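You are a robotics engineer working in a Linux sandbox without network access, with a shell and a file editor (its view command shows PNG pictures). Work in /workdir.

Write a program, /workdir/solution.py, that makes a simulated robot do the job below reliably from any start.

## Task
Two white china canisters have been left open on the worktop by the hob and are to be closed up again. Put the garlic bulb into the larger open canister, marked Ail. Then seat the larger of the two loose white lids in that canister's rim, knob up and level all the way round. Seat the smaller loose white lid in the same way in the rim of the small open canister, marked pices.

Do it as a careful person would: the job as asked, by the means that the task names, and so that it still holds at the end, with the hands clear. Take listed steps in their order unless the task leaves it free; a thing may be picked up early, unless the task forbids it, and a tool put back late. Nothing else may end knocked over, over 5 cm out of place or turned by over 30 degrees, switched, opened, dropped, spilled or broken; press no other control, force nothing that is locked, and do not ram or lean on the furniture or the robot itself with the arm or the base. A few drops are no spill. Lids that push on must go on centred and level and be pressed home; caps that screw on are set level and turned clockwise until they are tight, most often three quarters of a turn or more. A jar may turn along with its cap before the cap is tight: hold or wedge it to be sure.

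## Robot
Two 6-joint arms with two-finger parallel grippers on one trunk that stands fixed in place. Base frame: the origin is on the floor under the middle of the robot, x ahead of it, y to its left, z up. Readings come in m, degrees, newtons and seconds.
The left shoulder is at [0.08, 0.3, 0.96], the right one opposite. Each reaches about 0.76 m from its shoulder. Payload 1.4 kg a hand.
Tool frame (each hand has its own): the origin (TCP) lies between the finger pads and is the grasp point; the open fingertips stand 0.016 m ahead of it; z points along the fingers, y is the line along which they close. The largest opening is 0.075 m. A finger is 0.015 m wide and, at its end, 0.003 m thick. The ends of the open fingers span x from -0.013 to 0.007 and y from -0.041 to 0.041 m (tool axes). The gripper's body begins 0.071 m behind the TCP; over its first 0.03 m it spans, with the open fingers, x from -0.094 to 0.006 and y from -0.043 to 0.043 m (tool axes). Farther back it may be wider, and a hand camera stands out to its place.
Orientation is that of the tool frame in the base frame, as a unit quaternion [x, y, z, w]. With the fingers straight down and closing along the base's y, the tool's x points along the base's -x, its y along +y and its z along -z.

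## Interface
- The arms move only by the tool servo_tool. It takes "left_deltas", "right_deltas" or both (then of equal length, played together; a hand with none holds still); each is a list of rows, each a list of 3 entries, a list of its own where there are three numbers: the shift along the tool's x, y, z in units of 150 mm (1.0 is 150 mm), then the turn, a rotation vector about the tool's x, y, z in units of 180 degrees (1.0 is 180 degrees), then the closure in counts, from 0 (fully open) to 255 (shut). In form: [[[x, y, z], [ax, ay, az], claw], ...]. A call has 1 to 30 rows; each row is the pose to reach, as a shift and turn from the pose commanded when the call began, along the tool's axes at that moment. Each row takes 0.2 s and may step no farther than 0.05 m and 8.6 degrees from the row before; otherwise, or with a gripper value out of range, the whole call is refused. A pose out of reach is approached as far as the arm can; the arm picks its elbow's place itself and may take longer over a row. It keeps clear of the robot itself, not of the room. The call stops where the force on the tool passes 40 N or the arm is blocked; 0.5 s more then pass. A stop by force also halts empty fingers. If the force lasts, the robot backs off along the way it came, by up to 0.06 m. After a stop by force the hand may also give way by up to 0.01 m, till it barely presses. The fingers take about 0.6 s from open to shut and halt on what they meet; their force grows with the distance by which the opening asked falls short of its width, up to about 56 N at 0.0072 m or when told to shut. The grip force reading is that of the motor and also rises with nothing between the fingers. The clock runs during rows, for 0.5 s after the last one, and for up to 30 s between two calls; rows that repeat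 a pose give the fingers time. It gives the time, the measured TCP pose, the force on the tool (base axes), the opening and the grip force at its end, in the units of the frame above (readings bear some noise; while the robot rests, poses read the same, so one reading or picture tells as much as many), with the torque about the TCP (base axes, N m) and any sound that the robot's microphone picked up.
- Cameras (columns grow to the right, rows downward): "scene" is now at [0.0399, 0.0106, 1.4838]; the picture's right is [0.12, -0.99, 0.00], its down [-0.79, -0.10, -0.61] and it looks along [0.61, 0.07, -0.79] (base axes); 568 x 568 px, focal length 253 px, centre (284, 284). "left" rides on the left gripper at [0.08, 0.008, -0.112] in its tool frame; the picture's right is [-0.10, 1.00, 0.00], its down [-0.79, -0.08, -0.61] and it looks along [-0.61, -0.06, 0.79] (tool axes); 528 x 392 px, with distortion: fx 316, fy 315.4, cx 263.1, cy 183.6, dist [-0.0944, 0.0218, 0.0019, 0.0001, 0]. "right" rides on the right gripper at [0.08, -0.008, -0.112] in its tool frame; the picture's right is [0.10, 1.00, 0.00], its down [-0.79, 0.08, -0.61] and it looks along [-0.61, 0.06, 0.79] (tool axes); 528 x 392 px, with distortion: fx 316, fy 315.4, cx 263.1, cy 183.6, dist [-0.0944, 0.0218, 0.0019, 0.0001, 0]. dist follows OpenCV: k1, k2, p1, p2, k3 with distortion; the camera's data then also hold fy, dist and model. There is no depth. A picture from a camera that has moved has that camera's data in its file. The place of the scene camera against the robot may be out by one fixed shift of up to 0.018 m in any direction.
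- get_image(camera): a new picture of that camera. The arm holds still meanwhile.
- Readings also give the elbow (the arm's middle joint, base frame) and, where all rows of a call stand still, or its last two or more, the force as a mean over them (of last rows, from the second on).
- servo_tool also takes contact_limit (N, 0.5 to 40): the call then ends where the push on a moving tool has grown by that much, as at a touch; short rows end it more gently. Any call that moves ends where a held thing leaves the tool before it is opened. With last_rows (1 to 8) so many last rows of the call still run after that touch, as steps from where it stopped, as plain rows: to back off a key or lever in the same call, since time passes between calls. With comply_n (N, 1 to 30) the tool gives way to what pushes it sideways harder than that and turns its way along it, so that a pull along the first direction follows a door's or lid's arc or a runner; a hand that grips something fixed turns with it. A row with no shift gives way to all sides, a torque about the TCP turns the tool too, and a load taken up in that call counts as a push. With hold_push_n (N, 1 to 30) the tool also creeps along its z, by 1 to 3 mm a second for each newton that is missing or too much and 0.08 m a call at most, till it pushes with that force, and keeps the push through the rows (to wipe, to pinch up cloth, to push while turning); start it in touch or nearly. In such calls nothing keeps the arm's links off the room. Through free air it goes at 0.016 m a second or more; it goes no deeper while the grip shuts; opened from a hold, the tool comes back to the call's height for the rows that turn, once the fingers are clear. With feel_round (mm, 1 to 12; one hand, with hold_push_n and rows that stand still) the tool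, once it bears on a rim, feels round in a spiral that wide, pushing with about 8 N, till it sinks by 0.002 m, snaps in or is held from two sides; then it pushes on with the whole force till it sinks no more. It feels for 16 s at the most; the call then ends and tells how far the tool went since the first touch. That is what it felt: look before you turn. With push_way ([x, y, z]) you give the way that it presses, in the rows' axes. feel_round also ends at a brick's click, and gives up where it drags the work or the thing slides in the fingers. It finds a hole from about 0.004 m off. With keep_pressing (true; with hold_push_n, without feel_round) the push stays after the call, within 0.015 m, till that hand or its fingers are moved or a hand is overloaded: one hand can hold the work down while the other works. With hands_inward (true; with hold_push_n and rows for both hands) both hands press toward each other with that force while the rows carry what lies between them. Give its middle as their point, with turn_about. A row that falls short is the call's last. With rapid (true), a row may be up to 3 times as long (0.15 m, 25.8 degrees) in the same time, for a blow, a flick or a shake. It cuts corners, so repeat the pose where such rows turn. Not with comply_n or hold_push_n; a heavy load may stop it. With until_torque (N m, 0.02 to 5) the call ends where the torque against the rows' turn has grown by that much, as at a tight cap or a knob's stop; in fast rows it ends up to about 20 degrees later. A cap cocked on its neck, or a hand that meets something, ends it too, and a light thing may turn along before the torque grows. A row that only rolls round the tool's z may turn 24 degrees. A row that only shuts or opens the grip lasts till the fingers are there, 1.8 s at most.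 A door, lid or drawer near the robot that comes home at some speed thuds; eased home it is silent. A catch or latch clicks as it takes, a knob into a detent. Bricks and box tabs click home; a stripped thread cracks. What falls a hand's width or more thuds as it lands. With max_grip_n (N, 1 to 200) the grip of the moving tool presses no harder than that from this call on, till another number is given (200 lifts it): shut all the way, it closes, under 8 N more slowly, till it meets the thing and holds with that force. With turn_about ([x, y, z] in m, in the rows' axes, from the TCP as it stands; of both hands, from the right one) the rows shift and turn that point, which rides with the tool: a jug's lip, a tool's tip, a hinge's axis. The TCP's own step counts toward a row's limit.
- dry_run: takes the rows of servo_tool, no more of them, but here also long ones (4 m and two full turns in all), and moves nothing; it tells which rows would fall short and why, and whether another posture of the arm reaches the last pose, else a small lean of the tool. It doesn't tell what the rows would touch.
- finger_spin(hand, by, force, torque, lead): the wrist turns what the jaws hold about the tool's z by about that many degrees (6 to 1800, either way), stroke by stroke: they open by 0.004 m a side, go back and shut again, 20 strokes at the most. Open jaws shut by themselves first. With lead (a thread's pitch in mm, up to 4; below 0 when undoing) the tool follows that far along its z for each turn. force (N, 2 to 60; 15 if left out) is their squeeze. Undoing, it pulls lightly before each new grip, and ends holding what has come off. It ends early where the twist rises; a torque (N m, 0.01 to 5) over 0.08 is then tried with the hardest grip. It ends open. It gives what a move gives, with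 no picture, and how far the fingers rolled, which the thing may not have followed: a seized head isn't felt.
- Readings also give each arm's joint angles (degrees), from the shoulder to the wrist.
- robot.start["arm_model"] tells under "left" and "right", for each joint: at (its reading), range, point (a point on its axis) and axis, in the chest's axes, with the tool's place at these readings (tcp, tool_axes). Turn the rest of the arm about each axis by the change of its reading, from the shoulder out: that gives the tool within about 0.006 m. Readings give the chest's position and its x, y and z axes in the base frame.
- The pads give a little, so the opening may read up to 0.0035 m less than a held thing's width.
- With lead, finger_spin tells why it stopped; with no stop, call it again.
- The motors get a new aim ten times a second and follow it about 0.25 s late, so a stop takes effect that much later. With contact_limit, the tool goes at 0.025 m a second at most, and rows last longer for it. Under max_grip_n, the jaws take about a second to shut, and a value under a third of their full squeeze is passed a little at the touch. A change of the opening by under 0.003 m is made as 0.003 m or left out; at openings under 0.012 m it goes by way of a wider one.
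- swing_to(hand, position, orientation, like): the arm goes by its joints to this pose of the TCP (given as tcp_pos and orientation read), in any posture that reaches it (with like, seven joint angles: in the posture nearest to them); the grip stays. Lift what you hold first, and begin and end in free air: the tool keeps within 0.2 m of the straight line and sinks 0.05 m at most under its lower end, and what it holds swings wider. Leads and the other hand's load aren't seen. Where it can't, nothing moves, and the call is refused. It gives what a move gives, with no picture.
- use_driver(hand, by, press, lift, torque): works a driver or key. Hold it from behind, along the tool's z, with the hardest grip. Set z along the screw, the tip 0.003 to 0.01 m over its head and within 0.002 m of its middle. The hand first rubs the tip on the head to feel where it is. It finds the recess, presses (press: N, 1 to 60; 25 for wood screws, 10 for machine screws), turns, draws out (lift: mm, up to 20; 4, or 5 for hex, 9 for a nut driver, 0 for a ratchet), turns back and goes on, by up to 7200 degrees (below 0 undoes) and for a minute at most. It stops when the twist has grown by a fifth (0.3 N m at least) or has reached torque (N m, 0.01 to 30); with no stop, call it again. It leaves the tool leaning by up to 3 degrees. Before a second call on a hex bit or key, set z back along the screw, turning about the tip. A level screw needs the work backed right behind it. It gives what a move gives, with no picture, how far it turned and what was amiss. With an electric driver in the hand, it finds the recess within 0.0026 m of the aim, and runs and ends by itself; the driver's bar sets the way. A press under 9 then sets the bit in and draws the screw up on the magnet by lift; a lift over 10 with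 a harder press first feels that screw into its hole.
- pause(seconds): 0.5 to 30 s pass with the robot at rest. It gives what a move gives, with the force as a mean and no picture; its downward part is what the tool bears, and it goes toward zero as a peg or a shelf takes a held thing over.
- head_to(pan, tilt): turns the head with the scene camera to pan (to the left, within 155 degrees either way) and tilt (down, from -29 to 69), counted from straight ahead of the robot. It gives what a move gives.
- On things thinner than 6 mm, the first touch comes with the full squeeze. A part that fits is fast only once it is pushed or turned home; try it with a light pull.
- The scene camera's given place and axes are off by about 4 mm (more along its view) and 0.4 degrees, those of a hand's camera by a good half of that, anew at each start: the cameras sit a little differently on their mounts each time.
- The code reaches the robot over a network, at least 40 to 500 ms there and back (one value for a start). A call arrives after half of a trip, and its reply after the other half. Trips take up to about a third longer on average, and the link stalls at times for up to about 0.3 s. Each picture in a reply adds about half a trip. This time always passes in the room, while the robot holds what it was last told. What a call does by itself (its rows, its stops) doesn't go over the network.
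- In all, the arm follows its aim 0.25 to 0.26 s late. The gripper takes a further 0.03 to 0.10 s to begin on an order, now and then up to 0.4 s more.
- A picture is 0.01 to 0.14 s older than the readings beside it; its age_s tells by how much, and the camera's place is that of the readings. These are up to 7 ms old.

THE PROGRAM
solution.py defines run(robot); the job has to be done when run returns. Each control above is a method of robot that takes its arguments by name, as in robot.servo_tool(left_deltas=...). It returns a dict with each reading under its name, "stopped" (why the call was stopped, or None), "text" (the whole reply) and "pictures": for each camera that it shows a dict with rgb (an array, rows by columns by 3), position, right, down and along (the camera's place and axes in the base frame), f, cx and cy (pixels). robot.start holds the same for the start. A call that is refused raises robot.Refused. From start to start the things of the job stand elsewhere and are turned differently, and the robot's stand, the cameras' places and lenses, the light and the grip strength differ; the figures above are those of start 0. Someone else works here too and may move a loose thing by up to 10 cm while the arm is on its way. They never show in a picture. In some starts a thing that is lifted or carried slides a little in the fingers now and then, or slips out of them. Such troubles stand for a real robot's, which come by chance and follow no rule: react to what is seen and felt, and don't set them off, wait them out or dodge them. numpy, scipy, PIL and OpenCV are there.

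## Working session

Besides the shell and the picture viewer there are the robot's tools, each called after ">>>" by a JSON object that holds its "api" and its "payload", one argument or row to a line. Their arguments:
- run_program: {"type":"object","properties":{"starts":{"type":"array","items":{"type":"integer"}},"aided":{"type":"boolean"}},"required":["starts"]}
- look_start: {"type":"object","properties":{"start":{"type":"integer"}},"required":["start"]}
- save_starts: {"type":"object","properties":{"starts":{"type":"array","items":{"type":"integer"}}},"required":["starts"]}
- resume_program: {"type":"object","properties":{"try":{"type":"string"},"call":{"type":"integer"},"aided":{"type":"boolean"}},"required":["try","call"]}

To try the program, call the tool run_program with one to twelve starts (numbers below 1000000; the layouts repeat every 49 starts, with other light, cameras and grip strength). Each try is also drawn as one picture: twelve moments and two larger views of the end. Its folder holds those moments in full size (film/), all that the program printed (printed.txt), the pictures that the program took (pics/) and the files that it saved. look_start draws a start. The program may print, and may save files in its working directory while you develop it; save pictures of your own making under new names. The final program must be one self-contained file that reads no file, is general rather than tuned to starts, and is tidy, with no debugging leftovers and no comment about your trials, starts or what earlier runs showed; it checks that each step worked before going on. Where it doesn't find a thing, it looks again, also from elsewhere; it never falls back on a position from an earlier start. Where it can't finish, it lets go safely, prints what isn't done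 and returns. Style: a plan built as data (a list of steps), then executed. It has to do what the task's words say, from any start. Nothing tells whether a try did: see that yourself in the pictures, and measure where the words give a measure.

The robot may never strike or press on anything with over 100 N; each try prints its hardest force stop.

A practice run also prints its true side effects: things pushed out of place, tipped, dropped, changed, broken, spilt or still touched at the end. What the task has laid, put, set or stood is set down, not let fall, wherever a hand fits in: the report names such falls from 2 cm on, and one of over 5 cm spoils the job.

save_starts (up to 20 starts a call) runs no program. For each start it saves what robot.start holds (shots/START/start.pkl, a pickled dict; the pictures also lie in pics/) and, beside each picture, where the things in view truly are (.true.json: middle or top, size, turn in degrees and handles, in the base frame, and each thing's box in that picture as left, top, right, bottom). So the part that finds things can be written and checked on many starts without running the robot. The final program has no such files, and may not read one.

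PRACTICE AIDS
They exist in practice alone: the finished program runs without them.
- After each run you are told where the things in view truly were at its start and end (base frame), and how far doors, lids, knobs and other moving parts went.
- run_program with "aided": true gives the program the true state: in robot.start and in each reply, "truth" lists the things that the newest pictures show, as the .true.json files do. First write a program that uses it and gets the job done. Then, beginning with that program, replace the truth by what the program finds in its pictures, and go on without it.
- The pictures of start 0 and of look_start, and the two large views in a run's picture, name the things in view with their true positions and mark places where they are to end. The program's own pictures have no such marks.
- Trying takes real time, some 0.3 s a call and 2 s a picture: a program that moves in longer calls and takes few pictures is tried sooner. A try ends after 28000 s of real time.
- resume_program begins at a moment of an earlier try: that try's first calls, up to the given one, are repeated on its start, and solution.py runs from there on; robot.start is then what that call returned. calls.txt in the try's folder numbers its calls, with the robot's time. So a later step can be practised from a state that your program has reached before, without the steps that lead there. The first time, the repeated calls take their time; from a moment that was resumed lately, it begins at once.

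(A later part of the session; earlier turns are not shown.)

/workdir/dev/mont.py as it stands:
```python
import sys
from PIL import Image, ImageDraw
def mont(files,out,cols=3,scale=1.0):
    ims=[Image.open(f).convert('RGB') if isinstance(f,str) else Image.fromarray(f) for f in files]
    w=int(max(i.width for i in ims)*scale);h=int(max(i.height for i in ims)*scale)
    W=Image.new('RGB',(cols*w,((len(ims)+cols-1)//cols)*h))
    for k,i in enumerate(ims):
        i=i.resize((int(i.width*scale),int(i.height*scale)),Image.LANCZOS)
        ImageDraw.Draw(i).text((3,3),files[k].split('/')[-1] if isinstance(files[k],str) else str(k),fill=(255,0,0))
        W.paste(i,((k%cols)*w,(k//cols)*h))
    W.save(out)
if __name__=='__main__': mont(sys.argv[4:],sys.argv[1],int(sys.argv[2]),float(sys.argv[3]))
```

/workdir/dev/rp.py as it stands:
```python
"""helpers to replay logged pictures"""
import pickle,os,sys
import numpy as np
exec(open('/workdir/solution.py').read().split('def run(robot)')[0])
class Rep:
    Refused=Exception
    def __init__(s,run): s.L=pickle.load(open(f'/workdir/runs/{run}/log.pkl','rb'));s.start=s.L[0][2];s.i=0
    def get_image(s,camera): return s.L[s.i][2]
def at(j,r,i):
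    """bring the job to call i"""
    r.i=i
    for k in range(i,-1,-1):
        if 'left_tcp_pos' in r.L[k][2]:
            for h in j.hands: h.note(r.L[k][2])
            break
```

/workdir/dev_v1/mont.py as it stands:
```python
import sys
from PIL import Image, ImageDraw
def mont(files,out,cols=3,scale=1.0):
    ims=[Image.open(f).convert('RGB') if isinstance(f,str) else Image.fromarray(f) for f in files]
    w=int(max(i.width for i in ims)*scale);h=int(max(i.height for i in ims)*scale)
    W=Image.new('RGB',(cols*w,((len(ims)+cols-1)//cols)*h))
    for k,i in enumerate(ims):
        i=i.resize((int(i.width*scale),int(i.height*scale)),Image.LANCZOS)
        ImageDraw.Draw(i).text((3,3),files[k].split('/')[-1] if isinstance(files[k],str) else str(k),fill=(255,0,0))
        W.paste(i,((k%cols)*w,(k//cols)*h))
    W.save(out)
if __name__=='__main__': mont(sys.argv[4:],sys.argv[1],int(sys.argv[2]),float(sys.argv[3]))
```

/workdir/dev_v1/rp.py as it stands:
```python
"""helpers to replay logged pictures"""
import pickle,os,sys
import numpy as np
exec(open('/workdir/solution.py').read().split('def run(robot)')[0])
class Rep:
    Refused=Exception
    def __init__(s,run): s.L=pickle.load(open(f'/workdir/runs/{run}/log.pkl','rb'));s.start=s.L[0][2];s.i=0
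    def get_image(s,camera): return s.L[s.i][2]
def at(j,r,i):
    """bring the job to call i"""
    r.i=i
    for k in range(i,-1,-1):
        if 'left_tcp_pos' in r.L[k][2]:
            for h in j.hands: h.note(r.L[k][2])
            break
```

```bash
cd /workdir/dev; sed -n 160,215p p8_job.py; cat x3.py; cat /tmp/reach2.py
```

```text
                break

    def settle(self, hand, p, R, flat=0.002, high=0.004, tries=3):
        """Move straight to a pose, and again while it is missed by more than that sideways or in height."""
        p = within_reach(hand, p, R)
        for _ in range(tries):
            if not hand.is_at(p, flat, high) or angle_between(hand.pose[1], R) > 2.5:
                self.check_move(hand, hand.nudge(p, R))

    def press(self, hand, p, R):
        """Move straight toward a pose that lies a little beyond touch."""
        self.check_move(hand, hand.nudge(within_reach(hand, p, R), R, learning=0.0))

    def home_in(self, hand, thing, goal, R, flat, high):
        """Move to the place that goal() gives, and look at the thing, till the picture agrees."""
        for _ in range(4):
            self.settle(hand, goal(), R, flat, high)
            self.see(hand, thing)
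            if hand.is_at(goal(), 1.4 * flat, 1.4 * high):
                return
        if not hand.is_at(goal(), 3 * flat, 3 * high):
            raise Trouble(f"the {hand.side} hand doesn't get into place at the {thing.name}")

    def back_off(self, hand, lift=0.04, back=0.02):
        """Rise first, then draw back."""
        p, R = hand.pose
        behind = -rot("z", bearing(hand.side, p))[:, 0]
        marks = [hand.as_read(within_reach(hand, q, R), R) for q in (p + 0.6 * lift * UP, p + lift * UP + back * behind)]
        self.check_move(hand, hand.follow(straight(hand.read, marks[0], 0.006, 5) + straight(*marks, 0.012, 5)))

    def raise_hands(self):
        for hand in self.hands:
            p, _ = hand.read
            path = straight(hand.read, (np.array([p[0] - 0.03, p[1], WORKTOP + 0.09]), aim(0, 5)), 0.025, 6)
            hand.follow(path + joint_path(hand.side, path[-1], home_pose(hand.side)))

    def park(self, hand):
        if not hand.parked:
            if hand.load is None:
                hand.closure = 0
            self.travel(hand, *home_pose(hand.side))

    def come_near(self, hand, thing, point, heading, tilt, roll=0):
        """Go to a pose short of a point, well clear of everything, and see the thing from there."""
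        for other in self.hands:
            if other is not hand:
                self.park(other)
        poses, costs = [], []
        for back, lift, less in itertools.product((0.05, 0.08, 0.11, 0.14), (0.035, 0.05, 0.07, 0.09), (0, 8, 16, 24, 32)):
            p, R = point - back * rot("z", heading)[:, 0] + lift * UP, aim(heading, tilt - less, roll)
            sight = (R @ hand.mount[1]).T @ (thing.at(0.6 * thing.height) - p - R @ hand.mount[0])
            poses.append((p, R))
            costs.append(strain(hand, p, R) + max(0.0, 0.04 - hand.spare(p, R)) * 60 + less / 16 + back * 12 + lift * 8
                         + max(0.0, -sight[1] / sight[2] - 0.25) * 25)
        costs += np.maximum(0, 0.04 - np.minimum(*room(poses, laden_balls(hand), self.standing()))) * 400
        if costs.min() == math.inf:
def _run(robot):
    j=Job(robot);j.raise_hands();j.survey()
    h=j.hands[0];j.look_out(h);g=j.things['garlic']
    for roll,tilt in ((0,66),(45,84),(25,72)):
        R=aim(-40,tilt,roll);p=g.p-.075*rot('z',-40)[:,0]+.075*UP
        j.travel(h,p,R);j.look(h);j.settle(h,p,R);j.look(h)
        for z in (.062,.056,.05,.045,.04,.035,.03,.025,.02):
            p[2]=.9+z;j.press(h,p,R);j.look(h)
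            fl=room([h.pose],hand_balls(h,.075),[])[0][0]
            G.say('EXP',roll,tilt,'z %.0f'%(z*1000),'tcp %.1f'%(h.pose[0][2]*1000-900),'tilt %.1f'%tilt_of(h.pose[1]),'cam %.1f'%(j.view.p[2]*1000-900),'floor %.1f'%(fl*1000),'read z %.1f'%(h.read[0][2]*1000-900),h.force)
            if fl>0 and h.pose[0][2]-p[2]>.012: break
        j.back_off(h,.06)
exec(open('/workdir/dev/rp.py').read())
from scipy.optimize import fsolve
np.set_printoptions(precision=1,suppress=True)
r=Rep('013_start18');j=Job(r);h=j.hands[0]
G=np.concatenate(j.things['garlic'].parts)
for roll,t,op in ((25,62,.07),(35,66,.068),(45,72,.066),(55,78,.066)):
    R=aim(0,t,roll);B=hand_balls(h,op)
    def f(v):
        p=np.array([0,0,v[0]])-R@(v[1],0,.008);c=(p+B[:,:3]@R.T)[:,2]-B[:,3]
        tips=[p+R@(-.001,s*op/2,.008) for s in(-1,1)];lo=min(tips,key=lambda x:x[2])
        return [c[:14].min()-.0025,abs(lo[1])-.033]
    v=fsolve(f,[.02,.01]);p=np.array([0,0,v[0]])-R@(v[1],0,.008);tips=[p+R@(-.001,s*op/2,.008) for s in(-1,1)]
    g=Grip(v[0],(v[1],0,.008),roll,op,14,None,0);best=None
    for d in np.arange(.62,.80,.004):
        w=ways(h,np.array([.06+d,.3,.9+g.height]),[],g)
        if len(w): best=round(d,3),w[w[:,2].argmin()]
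    # extent of the bulb in the band that the pads sweep
    from scipy.spatial import ConvexHull,Delaunay
    D=Delaunay(G);ys=np.arange(-.04,.04,.0005);ins=[y for y in ys if any(D.find_simplex(p+R@(x,y,z))>=0 for x in(-.008,-.002,.005) for z in (0,.008,.014))]
    print(roll,t,'h,across',v*1000,'tips',[x*1000 for x in tips],'bulb y',min(ins)*1000//1,max(ins)*1000//1,best)
```

```bash
cd /workdir/dev; cat p3_vision.py p4_scene.py
```

```text
# ---------------------------------------------------------------- pictures and outlines

def sample(image, uv):
    uv = np.asarray(uv, np.float32)
    flat = uv.reshape(-1, 2)
    padded = np.zeros((len(flat) // 256 + 1, 256, 2), np.float32)
    padded.reshape(-1, 2)[:len(flat)] = flat
    out = cv2.remap(image, padded, None, cv2.INTER_LINEAR, borderMode=cv2.BORDER_REPLICATE)
    return out.reshape((-1,) + image.shape[2:])[:len(flat)].reshape(uv.shape[:-1] + image.shape[2:])


class View:
    """A picture with its camera's place p and axes R."""

    def __init__(self, picture):
        self.rgb = np.asarray(picture["rgb"], np.float32)
        self.p = np.array(picture["position"], float)
        u, _, vt = np.linalg.svd(np.array([picture["right"], picture["down"], picture["along"]], float).T)
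        self.R = u @ vt
        self.f = np.array([picture["f"], picture.get("fy", picture["f"])], float)
        self.c = np.array([picture["cx"], picture["cy"]], float)
        self.k = np.array(picture.get("dist", np.zeros(5)), float)
        red, green, blue = np.moveaxis(self.rgb, 2, 0)
        white = 0.4 * blue + 130 * np.minimum(blue / 70, 1) * np.minimum((blue + 4) / (np.maximum(red, green) + 12), 1)
        self.fine = cv2.GaussianBlur(np.dstack([self.rgb, white]), (0, 0), 0.7)
        self.soft = cv2.GaussianBlur(white, (0, 0), 1.5)
        self.pale = cv2.GaussianBlur((blue + 10) / (self.rgb.max(2) + 20), (0, 0), 0.7)
        self.open = np.zeros_like(red)
        self.open[3:-3, 3:-3] = 1

    def cover(self, polygons, margin):
        """Leave these parts of the picture out of all fits."""
        mask = np.zeros(self.open.shape, np.uint8)
        for polygon in polygons:
            cv2.fillPoly(mask, [np.round(polygon).astype(np.int32)], 1)
        self.open = self.open * (1 - cv2.dilate(mask, cv2.getStructuringElement(cv2.MORPH_ELLIPSE, (2 * margin + 1,) * 2)))

    def flat(self, points):
        q = (points - self.p) @ self.R
        return q[..., :2] / np.maximum(q[..., 2:], 0.01)

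    def project(self, points):
        n, k = self.flat(points), self.k
        x, y = n[..., 0], n[..., 1]
        r2 = np.minimum(x * x + y * y, 2.5)
        gain = 1 + r2 * (k[0] + r2 * (k[1] + r2 * k[4]))
        return np.stack([x * gain + 2 * k[2] * x * y + k[3] * (r2 + 2 * x * x),
                         y * gain + k[2] * (r2 + 2 * y * y) + 2 * k[3] * x * y], -1) * self.f + self.c

    def faces(self, thing):
        return any((point - self.p) @ self.R[:, 2] > 0.05 and np.abs(self.flat(point)).max() < 1.3
                   for point in (thing.at(thing.height / 2), thing.at(thing.height)))

    def slopes(self, points, normals):
        """Pixels along the normals for each metre that the points move."""
        moved = self.project(points[:, None] + 1e-4 * np.eye(3)) - self.project(points)[:, None]
        return np.sum(moved * normals[:, None], 2) / 1e-4


def contour(view, corners, spacing):
    """Points along a convex body's outline, their outward normals, and the outline in pixels."""
    order = cv2.convexHull((view.flat(corners) * 1000).astype(np.float32), returnPoints=False)[:, 0]
    loop = corners[order]
    polygon = view.project(loop)
    edges = np.roll(polygon, -1, 0) - polygon
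    lengths = np.linalg.norm(edges, axis=1) + 1e-9
    ends = np.r_[0, np.cumsum(lengths)]
    steps = np.arange(spacing / 2, ends[-1], spacing)
    k = np.searchsorted(ends, steps) - 1
    share = ((steps - ends[k]) / lengths[k])[:, None]
    points = loop[k] * (1 - share) + np.roll(loop, -1, 0)[k] * share
    return points, np.c_[edges[k, 1], -edges[k, 0]] / lengths[k, None], polygon


def within(polygon, uv, margin):
    edges = np.roll(polygon, -1, 0) - polygon
    outward = np.c_[edges[:, 1], -edges[:, 0]] / (np.linalg.norm(edges, axis=1)[:, None] + 1e-9)
    return np.max(uv @ outward.T - np.sum(polygon * outward, 1), 1) < margin


def outlines(view, things, others, spacing, masked=True):
    """For each thing its outline points in sight, their normals (from white to less white) and their share."""
    present = [t for t in list(things) + list(others) if view.faces(t)]
    shapes = {t: [contour(view, body, spacing) for body in t.bodies(view.p)] for t in present}
    found = {}
    for thing in (t for t in things if t in shapes):
        pieces, whole = [], 0
        curves = list(shapes[thing])
        if thing.mouth is not None and (view.p - thing.at(thing.height)) @ thing.R[:, 2] > 0.2 * norm(view.p - thing.p):
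            curves.append(contour(view, thing.p + thing.mouth @ thing.R.T, spacing))
        for index, (points, normals, _) in enumerate(curves):
            is_mouth = index == len(shapes[thing])
            uv = view.project(points)
            keep = np.ones(len(uv), bool)
            for k, (_, _, polygon) in enumerate(shapes[thing]):
                if k != index and not is_mouth:
                    keep &= ~within(polygon, uv, 0.5)
            whole += keep.sum()
            if masked:
                keep &= sample(view.open, uv) > 0.9
            for other in present:
                behind = norm(other.p - view.p) > norm(thing.p - view.p) + 0.03
                if other is not thing and not (is_mouth and behind):
                    for _, _, polygon in shapes[other]:
                        keep &= ~within(polygon, uv, 1.0)
            pieces.append((points[keep], -normals[keep] if is_mouth else normals[keep]))
        points, normals = (np.concatenate(x) for x in zip(*pieces))
        if len(points):
            found[thing] = points, normals, len(points) / whole
    return found


def off_white(step):
    """How much a step in colour looks like the edge of something white."""
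    return np.maximum(step[..., 3], 0.2 * np.linalg.norm(step[..., :3], axis=-1))


def seek_edges(image, uv, normals, reach, measure=off_white, faint=4.0, strong=22.0):
    """How far along each normal the image's steepest step lies, and how plain that edge is (0 to 1)."""
    t = np.arange(-reach - 1.5, reach + 1.51, 0.5)
    profile = sample(image, uv[:, None] + t[None, :, None] * normals[:, None])
    fall, t = measure(profile[:, :-4] - profile[:, 4:]), t[2:-2]
    peaks = np.zeros_like(fall)
    peaks[:, 1:-1] = (fall[:, 1:-1] >= fall[:, :-2]) & (fall[:, 1:-1] >= fall[:, 2:])
    merit = peaks * np.sqrt(np.maximum(fall, 0)) * np.exp(-0.5 * (t / reach) ** 2)
    k, i = merit.argmax(1).clip(1, len(t) - 2), np.arange(len(uv))
    a, b, c = fall[i, k - 1], fall[i, k], fall[i, k + 1]
    offset = t[k] + 0.5 * np.clip(0.5 * (a - c) / np.minimum(a - 2 * b + c, -1e-6), -1, 1)
    return offset, np.clip((b - faint) / (strong - faint), 0, 1) * peaks[i, k]


def leeway(shift, lift, lean, spin):
    """How a pose may be off, as columns of shift and turn: metres sideways and upward, degrees of lean and spin."""
    return np.diag(np.r_[shift, shift, lift, np.radians([lean, lean, spin])] + 1e-6)


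def rate_outlines(view, things, others, spacing):
    """Note on each thing how much of its outline is in sight, and how much of that lies on an edge."""
    seen, good, count = outlines(view, things, others, spacing), 0.0, 20
    for thing in things:
        thing.match = thing.shown = 0.0
        if thing in seen:
            points, normals, thing.shown = seen[thing]
            offset, plain = seek_edges(view.fine, view.project(points), normals, 3.0)
            near = 2.5 if thing.kind == "bulb" and spacing > 2 else 1.0
            thing.match = float(np.mean(np.minimum(2 * plain, 1) * np.exp(-0.5 * (offset / near) ** 2)))
            good, count = good + thing.match * len(points), count + len(points)
    return good / count


def fit_outlines(view, free, others=(), camera=None, reaches=(9, 7, 5, 4, 3, 2.5, 2.5), spacing=4):
    """Move the free things ({thing: leeway}) and the camera onto the picture's edges.

    camera, if it may move, is (leeway, the point that it turns about, its expected place and axes).
    Gives the merit of the fit and the doubt that is left about each thing's yaw.
    """
    things = list(free)
    give, pivot, p, R = camera or (leeway(0, 0, 0, 0), view.p, view.p, view.R)
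    known = prior = block_diag(*[np.linalg.inv(modes @ modes.T) for modes in [give, *free.values()]])
    total = np.zeros(len(prior))
    total[:6] = np.r_[view.p + view.R @ R.T @ (pivot - p) - pivot, turn_of(view.R @ R.T)]
    pivot = pivot + total[:3]
    for reach in reaches:
        blocks = []
        for thing, (points, normals, _) in outlines(view, things, others, spacing).items():
            offset, plain = seek_edges(view.fine, view.project(points), normals, reach)
            slope, at = view.slopes(points, normals), 6 + 6 * things.index(thing)
            rows = np.zeros((len(points), len(prior)))
            rows[:, :6] = -np.c_[slope, np.cross(points - pivot, slope)]
            rows[:, at:at + 6] = np.c_[slope, np.cross(points - thing.p, slope)]
            blocks.append((rows, offset, plain * (0.15 if thing.kind == "bulb" else 1.0)))
        if not blocks:
            break
        rows, offset, plain = (np.concatenate(x) for x in zip(*blocks))
        step = np.zeros(len(prior))
        for _ in range(4):
            weight = plain / (1 + ((offset - rows @ step) / (0.3 * reach)) ** 2) / max(1.0, 0.35 * reach) ** 2 / 3
            known = rows.T @ (rows * weight[:, None]) + prior
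            step = np.linalg.solve(known, rows.T @ (weight * offset) - prior @ total)
        total += step
        spin = turn(step[3:6])
        view.p, view.R, pivot = pivot + spin @ (view.p - pivot) + step[:3], spin @ view.R, pivot + step[:3]
        for thing, own in zip(things, step[6:].reshape(-1, 6)):
            thing.p, thing.R = thing.p + own[:3], turn(own[3:]) @ thing.R
    merit = rate_outlines(view, things, others, spacing) - 0.004 * total @ prior @ total
    return merit, dict(zip(things, np.degrees(np.sqrt(np.diag(np.linalg.inv(known))[11::6]))))


def fit_best(view, starts, free, others=(), camera=None):
    """Fit from each start (poses of the camera and the free things) and keep the best fit."""
    movers, fits = [view, *free], []
    for start in starts:
        restore(movers, start)
        fits.append((fit_outlines(view, free, others, camera), poses_of(movers)))
    result, poses = max(fits, key=lambda fit: fit[0][0])
    restore(movers, poses)
    rate_outlines(view, list(free), others, 4)
    return result


def pixel_shifts(across, down):
    return np.stack(np.meshgrid(*[3 * np.arange(-(n // 3), n // 3 + 1) for n in (across, down)]), -1).reshape(-1, 2)


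def rate_shifts(view, things, others, shifts):
    """For each shift of the things' outlines in the picture, how well they fall on its edges."""
    seen = list(outlines(view, things, others, 9, masked=False).values())
    if not seen:
        return np.zeros(len(shifts))
    uv, normals = view.project(np.concatenate([s[0] for s in seen])), np.concatenate([s[1] for s in seen])
    near = np.all(np.abs(uv - view.c) < view.c + 20 + np.abs(shifts).max(0), 1)
    uv, normals = (uv[near] + shifts[:, None]).astype(np.float32), normals[near].astype(np.float32)
    fall = np.clip((sample(view.soft, uv - 2 * normals) - sample(view.soft, uv + 2 * normals)) / 30, 0, 1)
    sight = sample(view.open, uv)
    return np.sum(fall * sight, 1) / (np.sum(sight, 1) + 15)


def camera_starts(view, things, doubt):
    """Starts for a fit: the camera as it is expected, and where a search lays the outlines best on the edges."""
    span = int(12 + 27 * doubt)
    shifts, p, R, hopes = pixel_shifts(span, span), view.p, view.R, []
    axes = rot("z", math.degrees(math.atan2(R[1, 2], R[0, 2])))
    steps = (-1, -0.5, 0, 0.5, 1) if doubt > 0.6 else (-1, 0, 1)
    for step in itertools.product(steps, (-1, 0, 1) if doubt > 0.6 else (0,), steps):
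        view.p = p + 0.012 * doubt * axes @ step
        merit = rate_shifts(view, things, (), shifts)
        merit *= np.exp(-0.05 * (np.sum(shifts ** 2, 1) / span ** 2 + np.dot(step, step) / 2))
        across, down = shifts[merit.argmax()] / view.f
        hopes.append((merit.max(), (view.p, R @ turn([down, -across, 0]))))
    view.p, picked = p, []
    for _, pose in sorted(hopes, key=lambda hope: -hope[0]):
        if all(norm(pose[0] - other[0]) > 0.01 * doubt for other in picked):
            picked.append(pose)
    return [[pose] + poses_of(things) for pose in [(p, R)] + picked[:5 if doubt > 0.3 else 2]]


def thing_starts(view, thing, others, poses, shifts):
    """Starts for a fit: the thing as it is expected, and the best of these poses, shifted in the picture."""
    expected, hopes = (thing.p, thing.R), []
    for thing.p, thing.R in poses:
        merit = rate_shifts(view, [thing], others, shifts)
        depth = (thing.p - view.p) @ view.R[:, 2]
        hopes.append((merit.max(), (thing.p + view.R[:, :2] @ (shifts[merit.argmax()] / view.f) * depth, thing.R)))
    hopes.sort(key=lambda hope: -hope[0])
    return [[(view.p, view.R), pose] for pose in [expected] + [pose for _, pose in hopes[:5]]]


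# ---------------------------------------------------------------- finding things from the head

def likely_places(view, thing, count):
    """The places on the worktop where the picture looks most like this thing's white outline."""
    x, y = np.meshgrid(np.arange(0.22, 1.02, 0.008), np.arange(-0.52, 0.56, 0.008))
    feet = np.c_[x.ravel(), y.ravel(), np.full(x.size, WORKTOP)]
    middles = view.project(feet + 0.35 * thing.height * UP)
    bright = view.pale * np.minimum(view.rgb[..., 2] / 90, 1)
    hopeful = np.flatnonzero((sample(cv2.blur(bright, (7, 7)), middles) > 0.55) & (sample(view.open, middles) > 0.9))
    t = np.arange(24) * np.pi / 12
    ways = np.c_[np.cos(t), np.sin(t)]
    soft = view.fine[..., 2] - 0.3 * view.fine[..., 0]
    score = np.zeros(x.size, np.float32)
    for yaw in (0, 30, 60):
        for cells in np.array_split(hopeful, len(hopeful) // 1000 + 1):
            def edge(corners):
                uv = view.project(feet[cells, None] + corners @ rot("z", yaw).T)
                rim = np.take_along_axis(uv, np.argmax(uv @ ways.T, 1)[..., None], 1)
                return np.concatenate([rim, (rim + np.roll(rim, 1, 1)) / 2], 1), np.r_[ways, ways + np.roll(ways, 1, 0)]
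            rim, out = edge(np.concatenate(thing.parts[:2]) if thing.kind == "closed" else thing.parts[0])
            out = out / np.linalg.norm(out, axis=1)[:, None]
            value = np.clip((sample(soft, rim - 2 * out) - sample(soft, rim + 2 * out)) / 40, 0, 1).mean(1)
            inner = (rim + rim.mean(1, keepdims=True)) / 2
            value *= np.clip((sample(bright, inner).mean(1) - 0.5) / 0.25, 0, 1)
            if thing.mouth is not None:
                rim, _ = edge(thing.mouth)
                value *= 0.6 + np.clip((sample(view.rgb[..., 0], rim + out) - sample(view.rgb[..., 0], rim - 2.5 * out))
                                       / 30, 0, 1).mean(1)
            score[cells] = np.maximum(score[cells], value)
    grid = score.reshape(x.shape)
    peaks = np.flatnonzero((grid >= cv2.dilate(grid, np.ones((5, 5)))) & (grid > 0.15))
    return feet[peaks[np.argsort(-score[peaks])][:count], :2]


def wood_of(view):
    red, green, blue = np.moveaxis(cv2.GaussianBlur(view.rgb, (0, 0), 0.8), 2, 0)
    return ((red > 90) & (blue < 0.8 * red) & (green > 0.55 * red) & (green < 1.03 * red)).astype(np.float32)


def appraise(view, wood, thing):
    """How well a fitted thing explains its patch: edges, a white inside, and worktop round its foot."""
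    points, normals, _ = contour(view, thing.p + thing.parts[0] @ thing.R.T, 2)
    rim = view.project(points)
    inside = np.concatenate([rim.mean(0) + share * (rim - rim.mean(0)) for share in (0.3, 0.55, 0.8)])
    white = np.mean((sample(view.pale, inside) > 0.68) & (sample(view.rgb[..., 2], inside) > 70))
    low = points[:, 2] < thing.p[2] + 0.025
    footing = np.mean(sample(wood, rim[low] + 3.5 * normals[low]))
    return thing.match * white * min(1.0, 0.3 + 1.4 * footing)


def fit_from_head(view, thing, others, place):
    """Fit a thing near a place, from several turns; gives the pose that matches best."""
    best = None
    for yaw in (0, 30, 60) if thing.square else (0,):
        thing.stand(*place, yaw)
        fit_outlines(view, {thing: leeway(0.02, 0, 0, 40 * thing.square)}, others,
                     reaches=(3, 2.5, 2, 2), spacing=1.5)
        if best is None or thing.match > best[0]:
            best = thing.match, thing.shown, thing.p, thing.R
    thing.match, thing.shown, thing.p, thing.R = best


def still_there(view, thing, others):
    """Whether the picture shows a thing about where it is thought to be."""
    pose = thing.p, thing.R
    fit_outlines(view, {thing: leeway(0.005, 0, 0, 0)}, others, reaches=(3, 2.5, 2), spacing=1.5)
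    there = thing.match > 0.62 and thing.shown > 0.25 and norm(thing.p - pose[0]) < 0.009
    thing.p, thing.R = pose
    return there


def find_standing(view, wanted, known, least=0.5):
    """Find the wanted things on the worktop, each apart from those that are known; gives those found."""
    wood, found = wood_of(view), []
    rank = {"canister": 0, "closed": 1, "lid": 2, "bulb": 3}
    for thing in sorted(wanted, key=lambda t: (rank[t.kind], -t.radius)):
        others, before, best = known + found, (thing.p, thing.R), (least, None, None)
        for place in likely_places(view, thing, 8):
            if thing.name != "salt canister" and min(norm(place - (0.08, 0.3 * side)) for side in (-1, 1)) > 0.85:
                continue
            if any(norm(place - other.p[:2]) < 0.6 * (thing.radius + other.radius) for other in others):
                continue
            fit_from_head(view, thing, others, place)
            merit = appraise(view, wood, thing) * min(1.0, thing.shown / 0.55)
            if merit > best[0]:
                best = merit, thing.p, thing.R
        thing.merit = best[0]
        thing.p, thing.R = before if best[1] is None else best[1:]
        if best[1] is not None:
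            thing.yaw_doubt = 5.0
            found.append(thing)
    return found
```

```bash
cd /workdir; ls runs | tail -8; ls runs/023*; cat runs/023*/printed.txt | head -80; cat dev/mk.sh dev/v.sh dev/t.sh; cat dev/hooks.py dev/dbg.py
```

```text
021_start5
022_start15
022_start2
022_start27
022_start34
022_start46
022_start8
023_start34
calls.txt
d005_left.jpg
d008_left.jpg
d010_left.jpg
d012_left.jpg
d014_left.jpg
d016_left.jpg
d018_left.jpg
d020_left.jpg
d022_left.jpg
d024_left.jpg
d026_left.jpg
d028_left.jpg
d031_left.jpg
d033_left.jpg
d035_left.jpg
d037_left.jpg
d039_left.jpg
d041_left.jpg
d043_left.jpg
d045_left.jpg
d047_left.jpg
d049_left.jpg
d051_left.jpg
d054_left.jpg
d055_left.jpg
d057_left.jpg
d059_left.jpg
d061_left.jpg
d063_left.jpg
d065_left.jpg
d067_left.jpg
d069_left.jpg
d071_left.jpg
d073_left.jpg
dbg.txt
film
film.png
log.pkl
pics
printed.txt
solution.py
#!/bin/bash
cd /workdir/dev; cat p1_head.py p2_things.py p3_vision.py p4_scene.py p5_arm.py p6_hand.py p7_room.py p8_job.py dbg.py hooks.py "$@" > ../solution.py; python3 -m py_compile ../solution.py
#!/bin/bash
# brief view of a run: v.sh RUNDIR [from] [to] ; S=1 shows sends
awk -v a=${2:-0} -v b=${3:-9999} '{n=substr($1,2)+0} n>=a&&n<=b' /workdir/runs/$1*/dbg.txt | { if [ -z "$S" ]; then grep -v "send.* err" ; else cat; fi; } | sed -E 's/ +/ /g; s/\[ /[/g; s/ z \[[^]]*\]//; s/ can \[.*//; s/twist \[[^]]*\] //' | cut -c1-${W:-200}
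#!/bin/bash
# context of each trouble: t.sh RUN [lines before]
for d in /workdir/runs/$1*; do echo "== $(basename $d)"; grep -v "send" $d/dbg.txt | sed -E 's/ +/ /g; s/\[ /[/g; s/ z \[[^]]*\]//; s/ can \[.*//; s/twist \[[^]]*\] //' | grep -B${2:-4} TROUBLE | cut -c1-${W:-190}; done

def _hook(cls,name,after=None,before=None):
    f=getattr(cls,name)
    def g(self,*a,**k):
        if before: before(self,*a,**k)
        r=f(self,*a,**k)
        if after: after(self,r,*a,**k)
        return r
    setattr(cls,name,g)
def _pic(h,v): h.lastview=v
_hook(Hand,'picture',_pic)
def _sent(h,r,orders,**k):
    q,_,sp=solve_arm(h.side,*orders[-1])
    G.say('  send',h.side,len(orders),(r or '')[:70],' err ','spare %.0f q4 %.0f'%(sp*1000,q[3]),'F',h.force,'op %.1f'%(h.opening*1000),k or '')
_hook(Hand,'send',_sent)
def _fol(h,r,path,*a,**k):
    if len(path)>1: G.say('  send-miss',h.side,'err',(h.read[0]-path[-1][0])*1000)
_hook(Hand,'follow',_fol)
def tilt_of(R): return math.degrees(math.acos(-R[2,2]))
def _look(j,seen,h):
    G.say('look',h.side,' '.join('%s%s:%.2f/%.2f'%(t.name[0]+t.name.split()[-1][0],'' if t in seen else '?',t.match,t.shown) for t in j.standing() if t.shown>0.05),'shift',h.shift*1000,'twist',np.degrees(turn_of(h.twist)),'tilt %.0f s%.0f'%(tilt_of(h.pose[1]),solve_arm(h.side,*h.read)[2]*1000),
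      '' if h.load is None else 'LOAD %.2f %.2f grip %s lean %.1f yaw %.0f'%(h.load.match,h.load.shown,1000*(h.load_pose[0]+h.load_pose[1]@[0,0,h.grip.height]),h.load.lean,h.load.yaw)+(' TRUE '+G.tr(h.load.name) if G.truth else ''))
    for a,b in (('large lid','large canister'),('small lid','small canister')):
        l,c=j.things[a],j.things[b]
        if l.p is not None and c.p is not None and norm((l.p-c.p)[:2])<.03:
            t=''
            if G.truth:
                x,y=G.truth[NAMES[a]],G.truth[NAMES[b]];t='TRUE %s lean %d dyaw %d can %s'%((np.array(x['centre'])-y['centre']-(0,0,c.height/2+.0125))*1000,x['tilt'],wrap(x['yaw']-y['yaw'],90),y['centre'])
            G.say('    REL est',(l.at(.0185)-c.at(c.height+.0125))*1000,'lean %.1f dyaw %.0f'%(l.lean,wrap(l.yaw-c.yaw,90)),t)
    G.draw(h.lastview,list(j.things.values()),h.side)
_hook(Job,'look',_look)
def _survey(j,r,*a,**k):
    G.say('survey',' '.join('%s(%.0f,%.0f,%.0f)%.2f'%(t.name[0]+t.name.split()[-1][0],t.p[0]*1000,t.p[1]*1000,t.yaw,getattr(t,'merit',0)) for t in j.things.values() if t.p is not None))
_hook(Job,'survey',_survey)
def spy(robot):
    global G
    G=Spy(robot);return G
def _plan(j,r,t,c): G.say('PLAN',t.name,'cost %.1f'%r.cost,r.hand.side,'grip %.0f/%d'%(r.grip.spot[2]*1000,r.grip.roll),'way',r.way,'off bearing %.0f'%(r.way[0]-bearing(r.hand.side,t.p)),'off axis %.0f'%wrap(r.way[0]-t.yaw,90),r.spot and (r.spot[0]*100,r.spot[1]))
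_hook(Job,'plan_carry',_plan)
_hook(Job,'way_to_put',lambda j,r,h,*a,**k:G.say('PUT',np.array(r),'tilt now %.0f'%tilt_of(h.pose[1])))
_init=Trouble.__init__
def _tr(s,*a): _init(s,*a);G.say('TROUBLE',*a)
Trouble.__init__=_tr
_run=run
def run(robot):
    try: _run(spy(robot))
    finally: G.save()
import pickle
NAMES={'large canister':'garlic canister','small canister':'spice canister','large lid':'garlic canister lid','small lid':'spice canister lid','garlic':'garlic bulb','salt canister':'salt canister'}
np.set_printoptions(precision=1,suppress=True,linewidth=170)
class Spy:
    """records all calls"""
    def __init__(s,robot):
        s._r=robot;s.start=robot.start;s.Refused=robot.Refused;s.log=[('start',{},robot.start)];s.truth={};s.out=open('dbg.txt','w');s.n=0;s.t=0;s.see(robot.start)
    def see(s,rep):
        for x in rep.get('truth',[]): s.truth[x['name']]=x
        s.t=rep.get('time',s.t)
    def __getattr__(s,name):
        def call(**k):
            rep=getattr(s._r,name)(**k);s.log.append((name,k,rep));s.see(rep);return rep
        return call
    def say(s,*a):
        print('[%d %.0fs]'%(len(s.log)-1,s.t),*a,file=s.out,flush=True)
    def tr(s,name):
        x=s.truth[NAMES[name]];return '%s yaw %d tilt %d z %s'%(x['centre'],x['yaw'],x['tilt'],x['foot_top_z'])
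    def draw(s,view,things,tag):
        im=np.ascontiguousarray(view.rgb.astype(np.uint8));im[view.open<0.5]//=2
        im=cv2.resize(im,None,fx=2,fy=2,interpolation=cv2.INTER_CUBIC)
        for t,(P,N,_) in outlines(view,[t for t in things if t.p is not None],[],3).items():
            for u in view.project(P): cv2.circle(im,(int(u[0]*2+1),int(u[1]*2+1)),1,(255,0,0),-1)
        if view.rgb.shape[0]<500: im=im[::-1,::-1]
        cv2.imwrite('d%03d_%s.jpg'%(len(s.log)-1,tag.replace(' ','_')),im[...,::-1],[cv2.IMWRITE_JPEG_QUALITY,85])
    def save(s):
        pickle.dump(s.log,open('log.pkl','wb'));s.out.close()
```

```bash
cd /workdir; grep -E "EXP|look" runs/023_start34/dbg.txt | cut -c1-220; python3 dev/mont.py /tmp/m.png 3 0.5 runs/023_start34/d0{31,43,49,51,55,73}_left.jpg
```

```text
[5 16s] look left lc:0.79/0.50 sc:0.86/0.47 ll:0.96/1.00 sl:0.97/0.34 gg:0.90/1.00 sc:0.93/0.43 shift [ 1.6  5.3 -1.8] twist [-0.4  1.4 -0.9] tilt 22 s43 
[8 28s] look left sc:0.57/0.34 gg:0.66/1.00 shift [ 6.7  9.2 -5.6] twist [-0.4  1.5 -1.7] tilt 66 s20 
[10 31s] look left sc:0.67/0.40 gg:0.56/1.00 shift [ 6.9  8.3 -6.1] twist [-0.3  1.6 -2.1] tilt 66 s24 
[12 33s] look left sc:0.65/0.37 gg:0.57/1.00 shift [ 6.8  8.4 -5.9] twist [-0.2  1.6 -2.3] tilt 66 s28 
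[12 33s] EXP 0 66 z 62 tcp 59.0 tilt 65.6 cam 31.6 floor 18.0 read z 68.6 [1.5 0.3 1.4]
[14 35s] look left sc:0.63/0.36 gg:0.56/1.00 shift [ 6.9  8.7 -5.7] twist [-0.3  1.6 -2.3] tilt 66 s28 
[14 35s] EXP 0 66 z 56 tcp 59.9 tilt 65.9 cam 31.7 floor 18.2 read z 69.4 [ 1.6 -0.1  0. ]
[16 37s] look left sc:0.63/0.29 gg:0.58/1.00 shift [ 6.8  8.5 -5.8] twist [-0.2  1.7 -2.3] tilt 66 s32 
[16 37s] EXP 0 66 z 50 tcp 47.8 tilt 65.7 cam 20.2 floor 6.7 read z 57.6 [-6.   1.7  0.5]
[18 39s] look left sc:0.68/0.28 gg:0.58/1.00 shift [ 6.8  8.4 -5.8] twist [-0.2  1.7 -2.3] tilt 66 s32 
[18 39s] EXP 0 66 z 45 tcp 47.0 tilt 65.9 cam 19.0 floor 5.5 read z 56.7 [ 1.4 -0.8  1.2]
[20 41s] look left sc:0.76/0.27 gg:0.58/1.00 shift [ 6.9  8.  -5.1] twist [-0.3  1.5 -2.3] tilt 66 s34 
[20 41s] EXP 0 66 z 40 tcp 41.7 tilt 66.1 cam 13.1 floor -0.5 read z 50.4 [ 2.8 -0.2  1.2]
[22 43s] look left sc:0.76/0.27 gg:0.59/1.00 shift [ 7.   7.8 -4.8] twist [-0.3  1.4 -2.3] tilt 66 s34 
[22 43s] EXP 0 66 z 35 tcp 41.7 tilt 66.2 cam 12.9 floor -0.7 read z 49.9 [-7.9  1.2  2.2]
[24 46s] look left sc:0.74/0.27 gg:0.68/1.00 shift [ 7.   7.8 -4.5] twist [-0.4  1.4 -2.2] tilt 67 s35 
[24 46s] EXP 0 66 z 30 tcp 42.9 tilt 66.6 cam 13.2 floor -0.4 read z 50.7 [ 3.9 -1.   6.8]
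[26 48s] look left sc:0.79/0.27 gg:0.68/1.00 shift [ 7.5  8.  -4.2] twist [-0.5  1.3 -2.2] tilt 67 s36 
[26 48s] EXP 0 66 z 25 tcp 43.8 tilt 67.0 cam 13.1 floor -0.5 read z 51.3 [ 4.7 -0.2  7.9]
[28 51s] look left sc:0.75/0.27 gg:0.70/1.00 shift [ 7.5  8.  -3.9] twist [-0.5  1.3 -2.2] tilt 67 s37 
[28 51s] EXP 0 66 z 20 tcp 44.2 tilt 67.1 cam 13.2 floor -0.4 read z 51.3 [ 5.7 -0.5  9.3]
[31 58s] look left sc?:0.48/0.28 gg:0.82/1.00 shift [ 9.   5.7 -7.7] twist [ 0.7  1.7 -2.3] tilt 83 s93 
[33 61s] look left sc?:0.50/0.31 gg:0.83/0.92 shift [ 8.6  5.3 -7.8] twist [ 0.8  1.6 -2.4] tilt 84 s95 
[35 64s] look left sc:0.64/0.26 gg:0.78/1.00 shift [ 8.8  4.9 -6.4] twist [ 0.7  1.4 -2.7] tilt 84 s96 
[35 64s] EXP 45 84 z 62 tcp 62.6 tilt 83.9 cam 20.9 floor 8.2 read z 74.7 [-0.2  0.5  2.1]
[37 66s] look left sc:0.78/0.23 gg:0.78/1.00 shift [ 8.9  4.6 -6. ] twist [ 0.8  1.4 -2.8] tilt 84 s99 
[37 66s] EXP 45 84 z 56 tcp 56.9 tilt 84.0 cam 15.2 floor 2.5 read z 68.7 [ 0.3 -0.6  4.6]
[39 68s] look left sc:0.81/0.21 gg:0.79/1.00 shift [ 9.2  4.5 -6. ] twist [ 0.8  1.5 -2.9] tilt 84 s99 
[39 68s] EXP 45 84 z 50 tcp 51.0 tilt 84.0 cam 9.3 floor -3.5 read z 63.1 [ 0.9 -0.2  1.5]
[41 70s] look left sc:0.79/0.18 gg:0.78/1.00 shift [ 9.1  4.4 -5.7] twist [ 0.8  1.5 -2.9] tilt 84 s100 
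[41 70s] EXP 45 84 z 45 tcp 45.8 tilt 84.1 cam 3.9 floor -8.9 read z 57.7 [0.8 0.1 2. ]
[43 73s] look left sc?:0.16/0.05 gg:0.71/1.00 shift [ 9.3  4.2 -5.3] twist [ 0.7  1.4 -2.9] tilt 84 s100 
[43 73s] EXP 45 84 z 40 tcp 42.8 tilt 84.2 cam 0.9 floor -11.8 read z 53.9 [ 3.4 -0.1  0.7]
[45 75s] look left gg:0.73/1.00 shift [ 9.4  4.1 -4.9] twist [ 0.7  1.3 -2.9] tilt 85 s101 
[45 75s] EXP 45 84 z 35 tcp 43.7 tilt 85.0 cam 0.5 floor -12.3 read z 54.1 [ 0.8 -0.1  1.9]
[47 78s] look left gg:0.80/1.00 shift [ 9.4  3.8 -4.7] twist [ 0.7  1.2 -2.9] tilt 86 s101 
[47 78s] EXP 45 84 z 30 tcp 44.7 tilt 85.8 cam 0.1 floor -12.8 read z 54.7 [0.5 0.5 3.1]
[49 80s] look left gg:0.73/1.00 shift [ 9.4  3.8 -4.4] twist [ 0.6  1.1 -2.8] tilt 86 s101 
[49 80s] EXP 45 84 z 25 tcp 45.1 tilt 86.2 cam -0.0 floor -12.9 read z 54.6 [-2.5 -0.6  5.4]
[51 83s] look left gg:0.85/1.00 sc?:0.44/0.06 shift [ 9.8  3.4 -4.4] twist [ 0.5  1.2 -2.8] tilt 87 s103 
[51 83s] EXP 45 84 z 20 tcp 46.3 tilt 87.1 cam -0.2 floor -13.1 read z 55.6 [-1.   1.4  4.9]
[54 89s] look left sc:0.62/0.30 gg:0.90/1.00 shift [ 8.8  4.2 -7.1] twist [ 0.6  1.5 -2.4] tilt 72 s65 
[55 89s] look left sc:0.61/0.30 gg:0.89/1.00 shift [ 8.7  4.3 -7.1] twist [ 0.6  1.5 -2.4] tilt 72 s65 
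[57 93s] look left sc:0.55/0.29 gg:0.89/1.00 shift [ 8.8  4.3 -7. ] twist [ 0.5  1.4 -2.4] tilt 72 s67 
[57 93s] EXP 25 72 z 62 tcp 60.4 tilt 71.6 cam 28.1 floor 15.5 read z 72.0 [-0.5  0.2  0.8]
[59 95s] look left sc:0.65/0.30 gg:0.87/1.00 shift [ 8.8  4.3 -6.4] twist [ 0.5  1.4 -2.5] tilt 72 s69 
[59 95s] EXP 25 72 z 56 tcp 55.0 tilt 71.7 cam 22.4 floor 9.9 read z 65.8 [-1.   0.1  1. ]
[61 97s] look left sc:0.77/0.29 gg:0.87/1.00 shift [ 8.7  4.2 -6.2] twist [ 0.5  1.3 -2.4] tilt 72 s70 
[61 97s] EXP 25 72 z 50 tcp 51.5 tilt 71.9 cam 18.6 floor 6.0 read z 62.0 [ 0.5 -0.2  2.3]
[63 99s] look left sc:0.91/0.29 gg:0.88/1.00 shift [ 8.9  4.1 -6.1] twist [ 0.4  1.3 -2.4] tilt 72 s71 
[63 99s] EXP 25 72 z 45 tcp 45.6 tilt 71.9 cam 12.7 floor 0.1 read z 55.8 [ 0.4 -0.2  2.5]
[65 101s] look left sc:0.95/0.29 gg:0.87/1.00 shift [ 8.9  3.9 -5.9] twist [ 0.4  1.2 -2.3] tilt 72 s73 
[65 101s] EXP 25 72 z 40 tcp 40.5 tilt 71.9 cam 7.6 floor -5.0 read z 50.5 [ 1.4 -0.9  1.8]
[67 103s] look left sc:0.97/0.29 gg:0.86/1.00 shift [ 9.1  3.8 -5.5] twist [ 0.5  1.3 -2.4] tilt 72 s74 
[67 103s] EXP 25 72 z 35 tcp 34.6 tilt 71.9 cam 1.6 floor -10.9 read z 44.3 [ 0.1 -0.3  1.7]
[69 105s] look left lc?:0.20/0.11 sc:0.89/0.09 gg:0.80/1.00 sc?:0.46/0.06 shift [ 8.7  3.7 -6.8] twist [ 0.6  1.6 -1.9] tilt 71 s75 
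[69 105s] EXP 25 72 z 30 tcp 27.6 tilt 71.5 cam -4.1 floor -16.6 read z 39.3 [0.3 0.1 2.6]
[71 108s] look left lc:0.92/0.09 sc?:0.02/0.10 gg:0.45/1.00 sc:0.53/0.23 shift [ 8.7  3.7 -5.6] twist [ 0.5  1.5 -2.1] tilt 72 s76 
[71 108s] EXP 25 72 z 25 tcp 27.2 tilt 71.9 cam -6.1 floor -18.7 read z 37.5 [-0.6 -0.4  1.7]
[73 110s] look left lc:0.93/0.10 sc?:0.22/0.09 gg?:0.27/1.00 sc:0.50/0.23 shift [ 8.8  3.7 -4.7] twist [ 0.6  1.5 -2.2] tilt 72 s77 
[73 110s] EXP 25 72 z 20 tcp 26.5 tilt 72.3 cam -7.4 floor -20.0 read z 36.0 [-0.5 -0.6  1.8]
```

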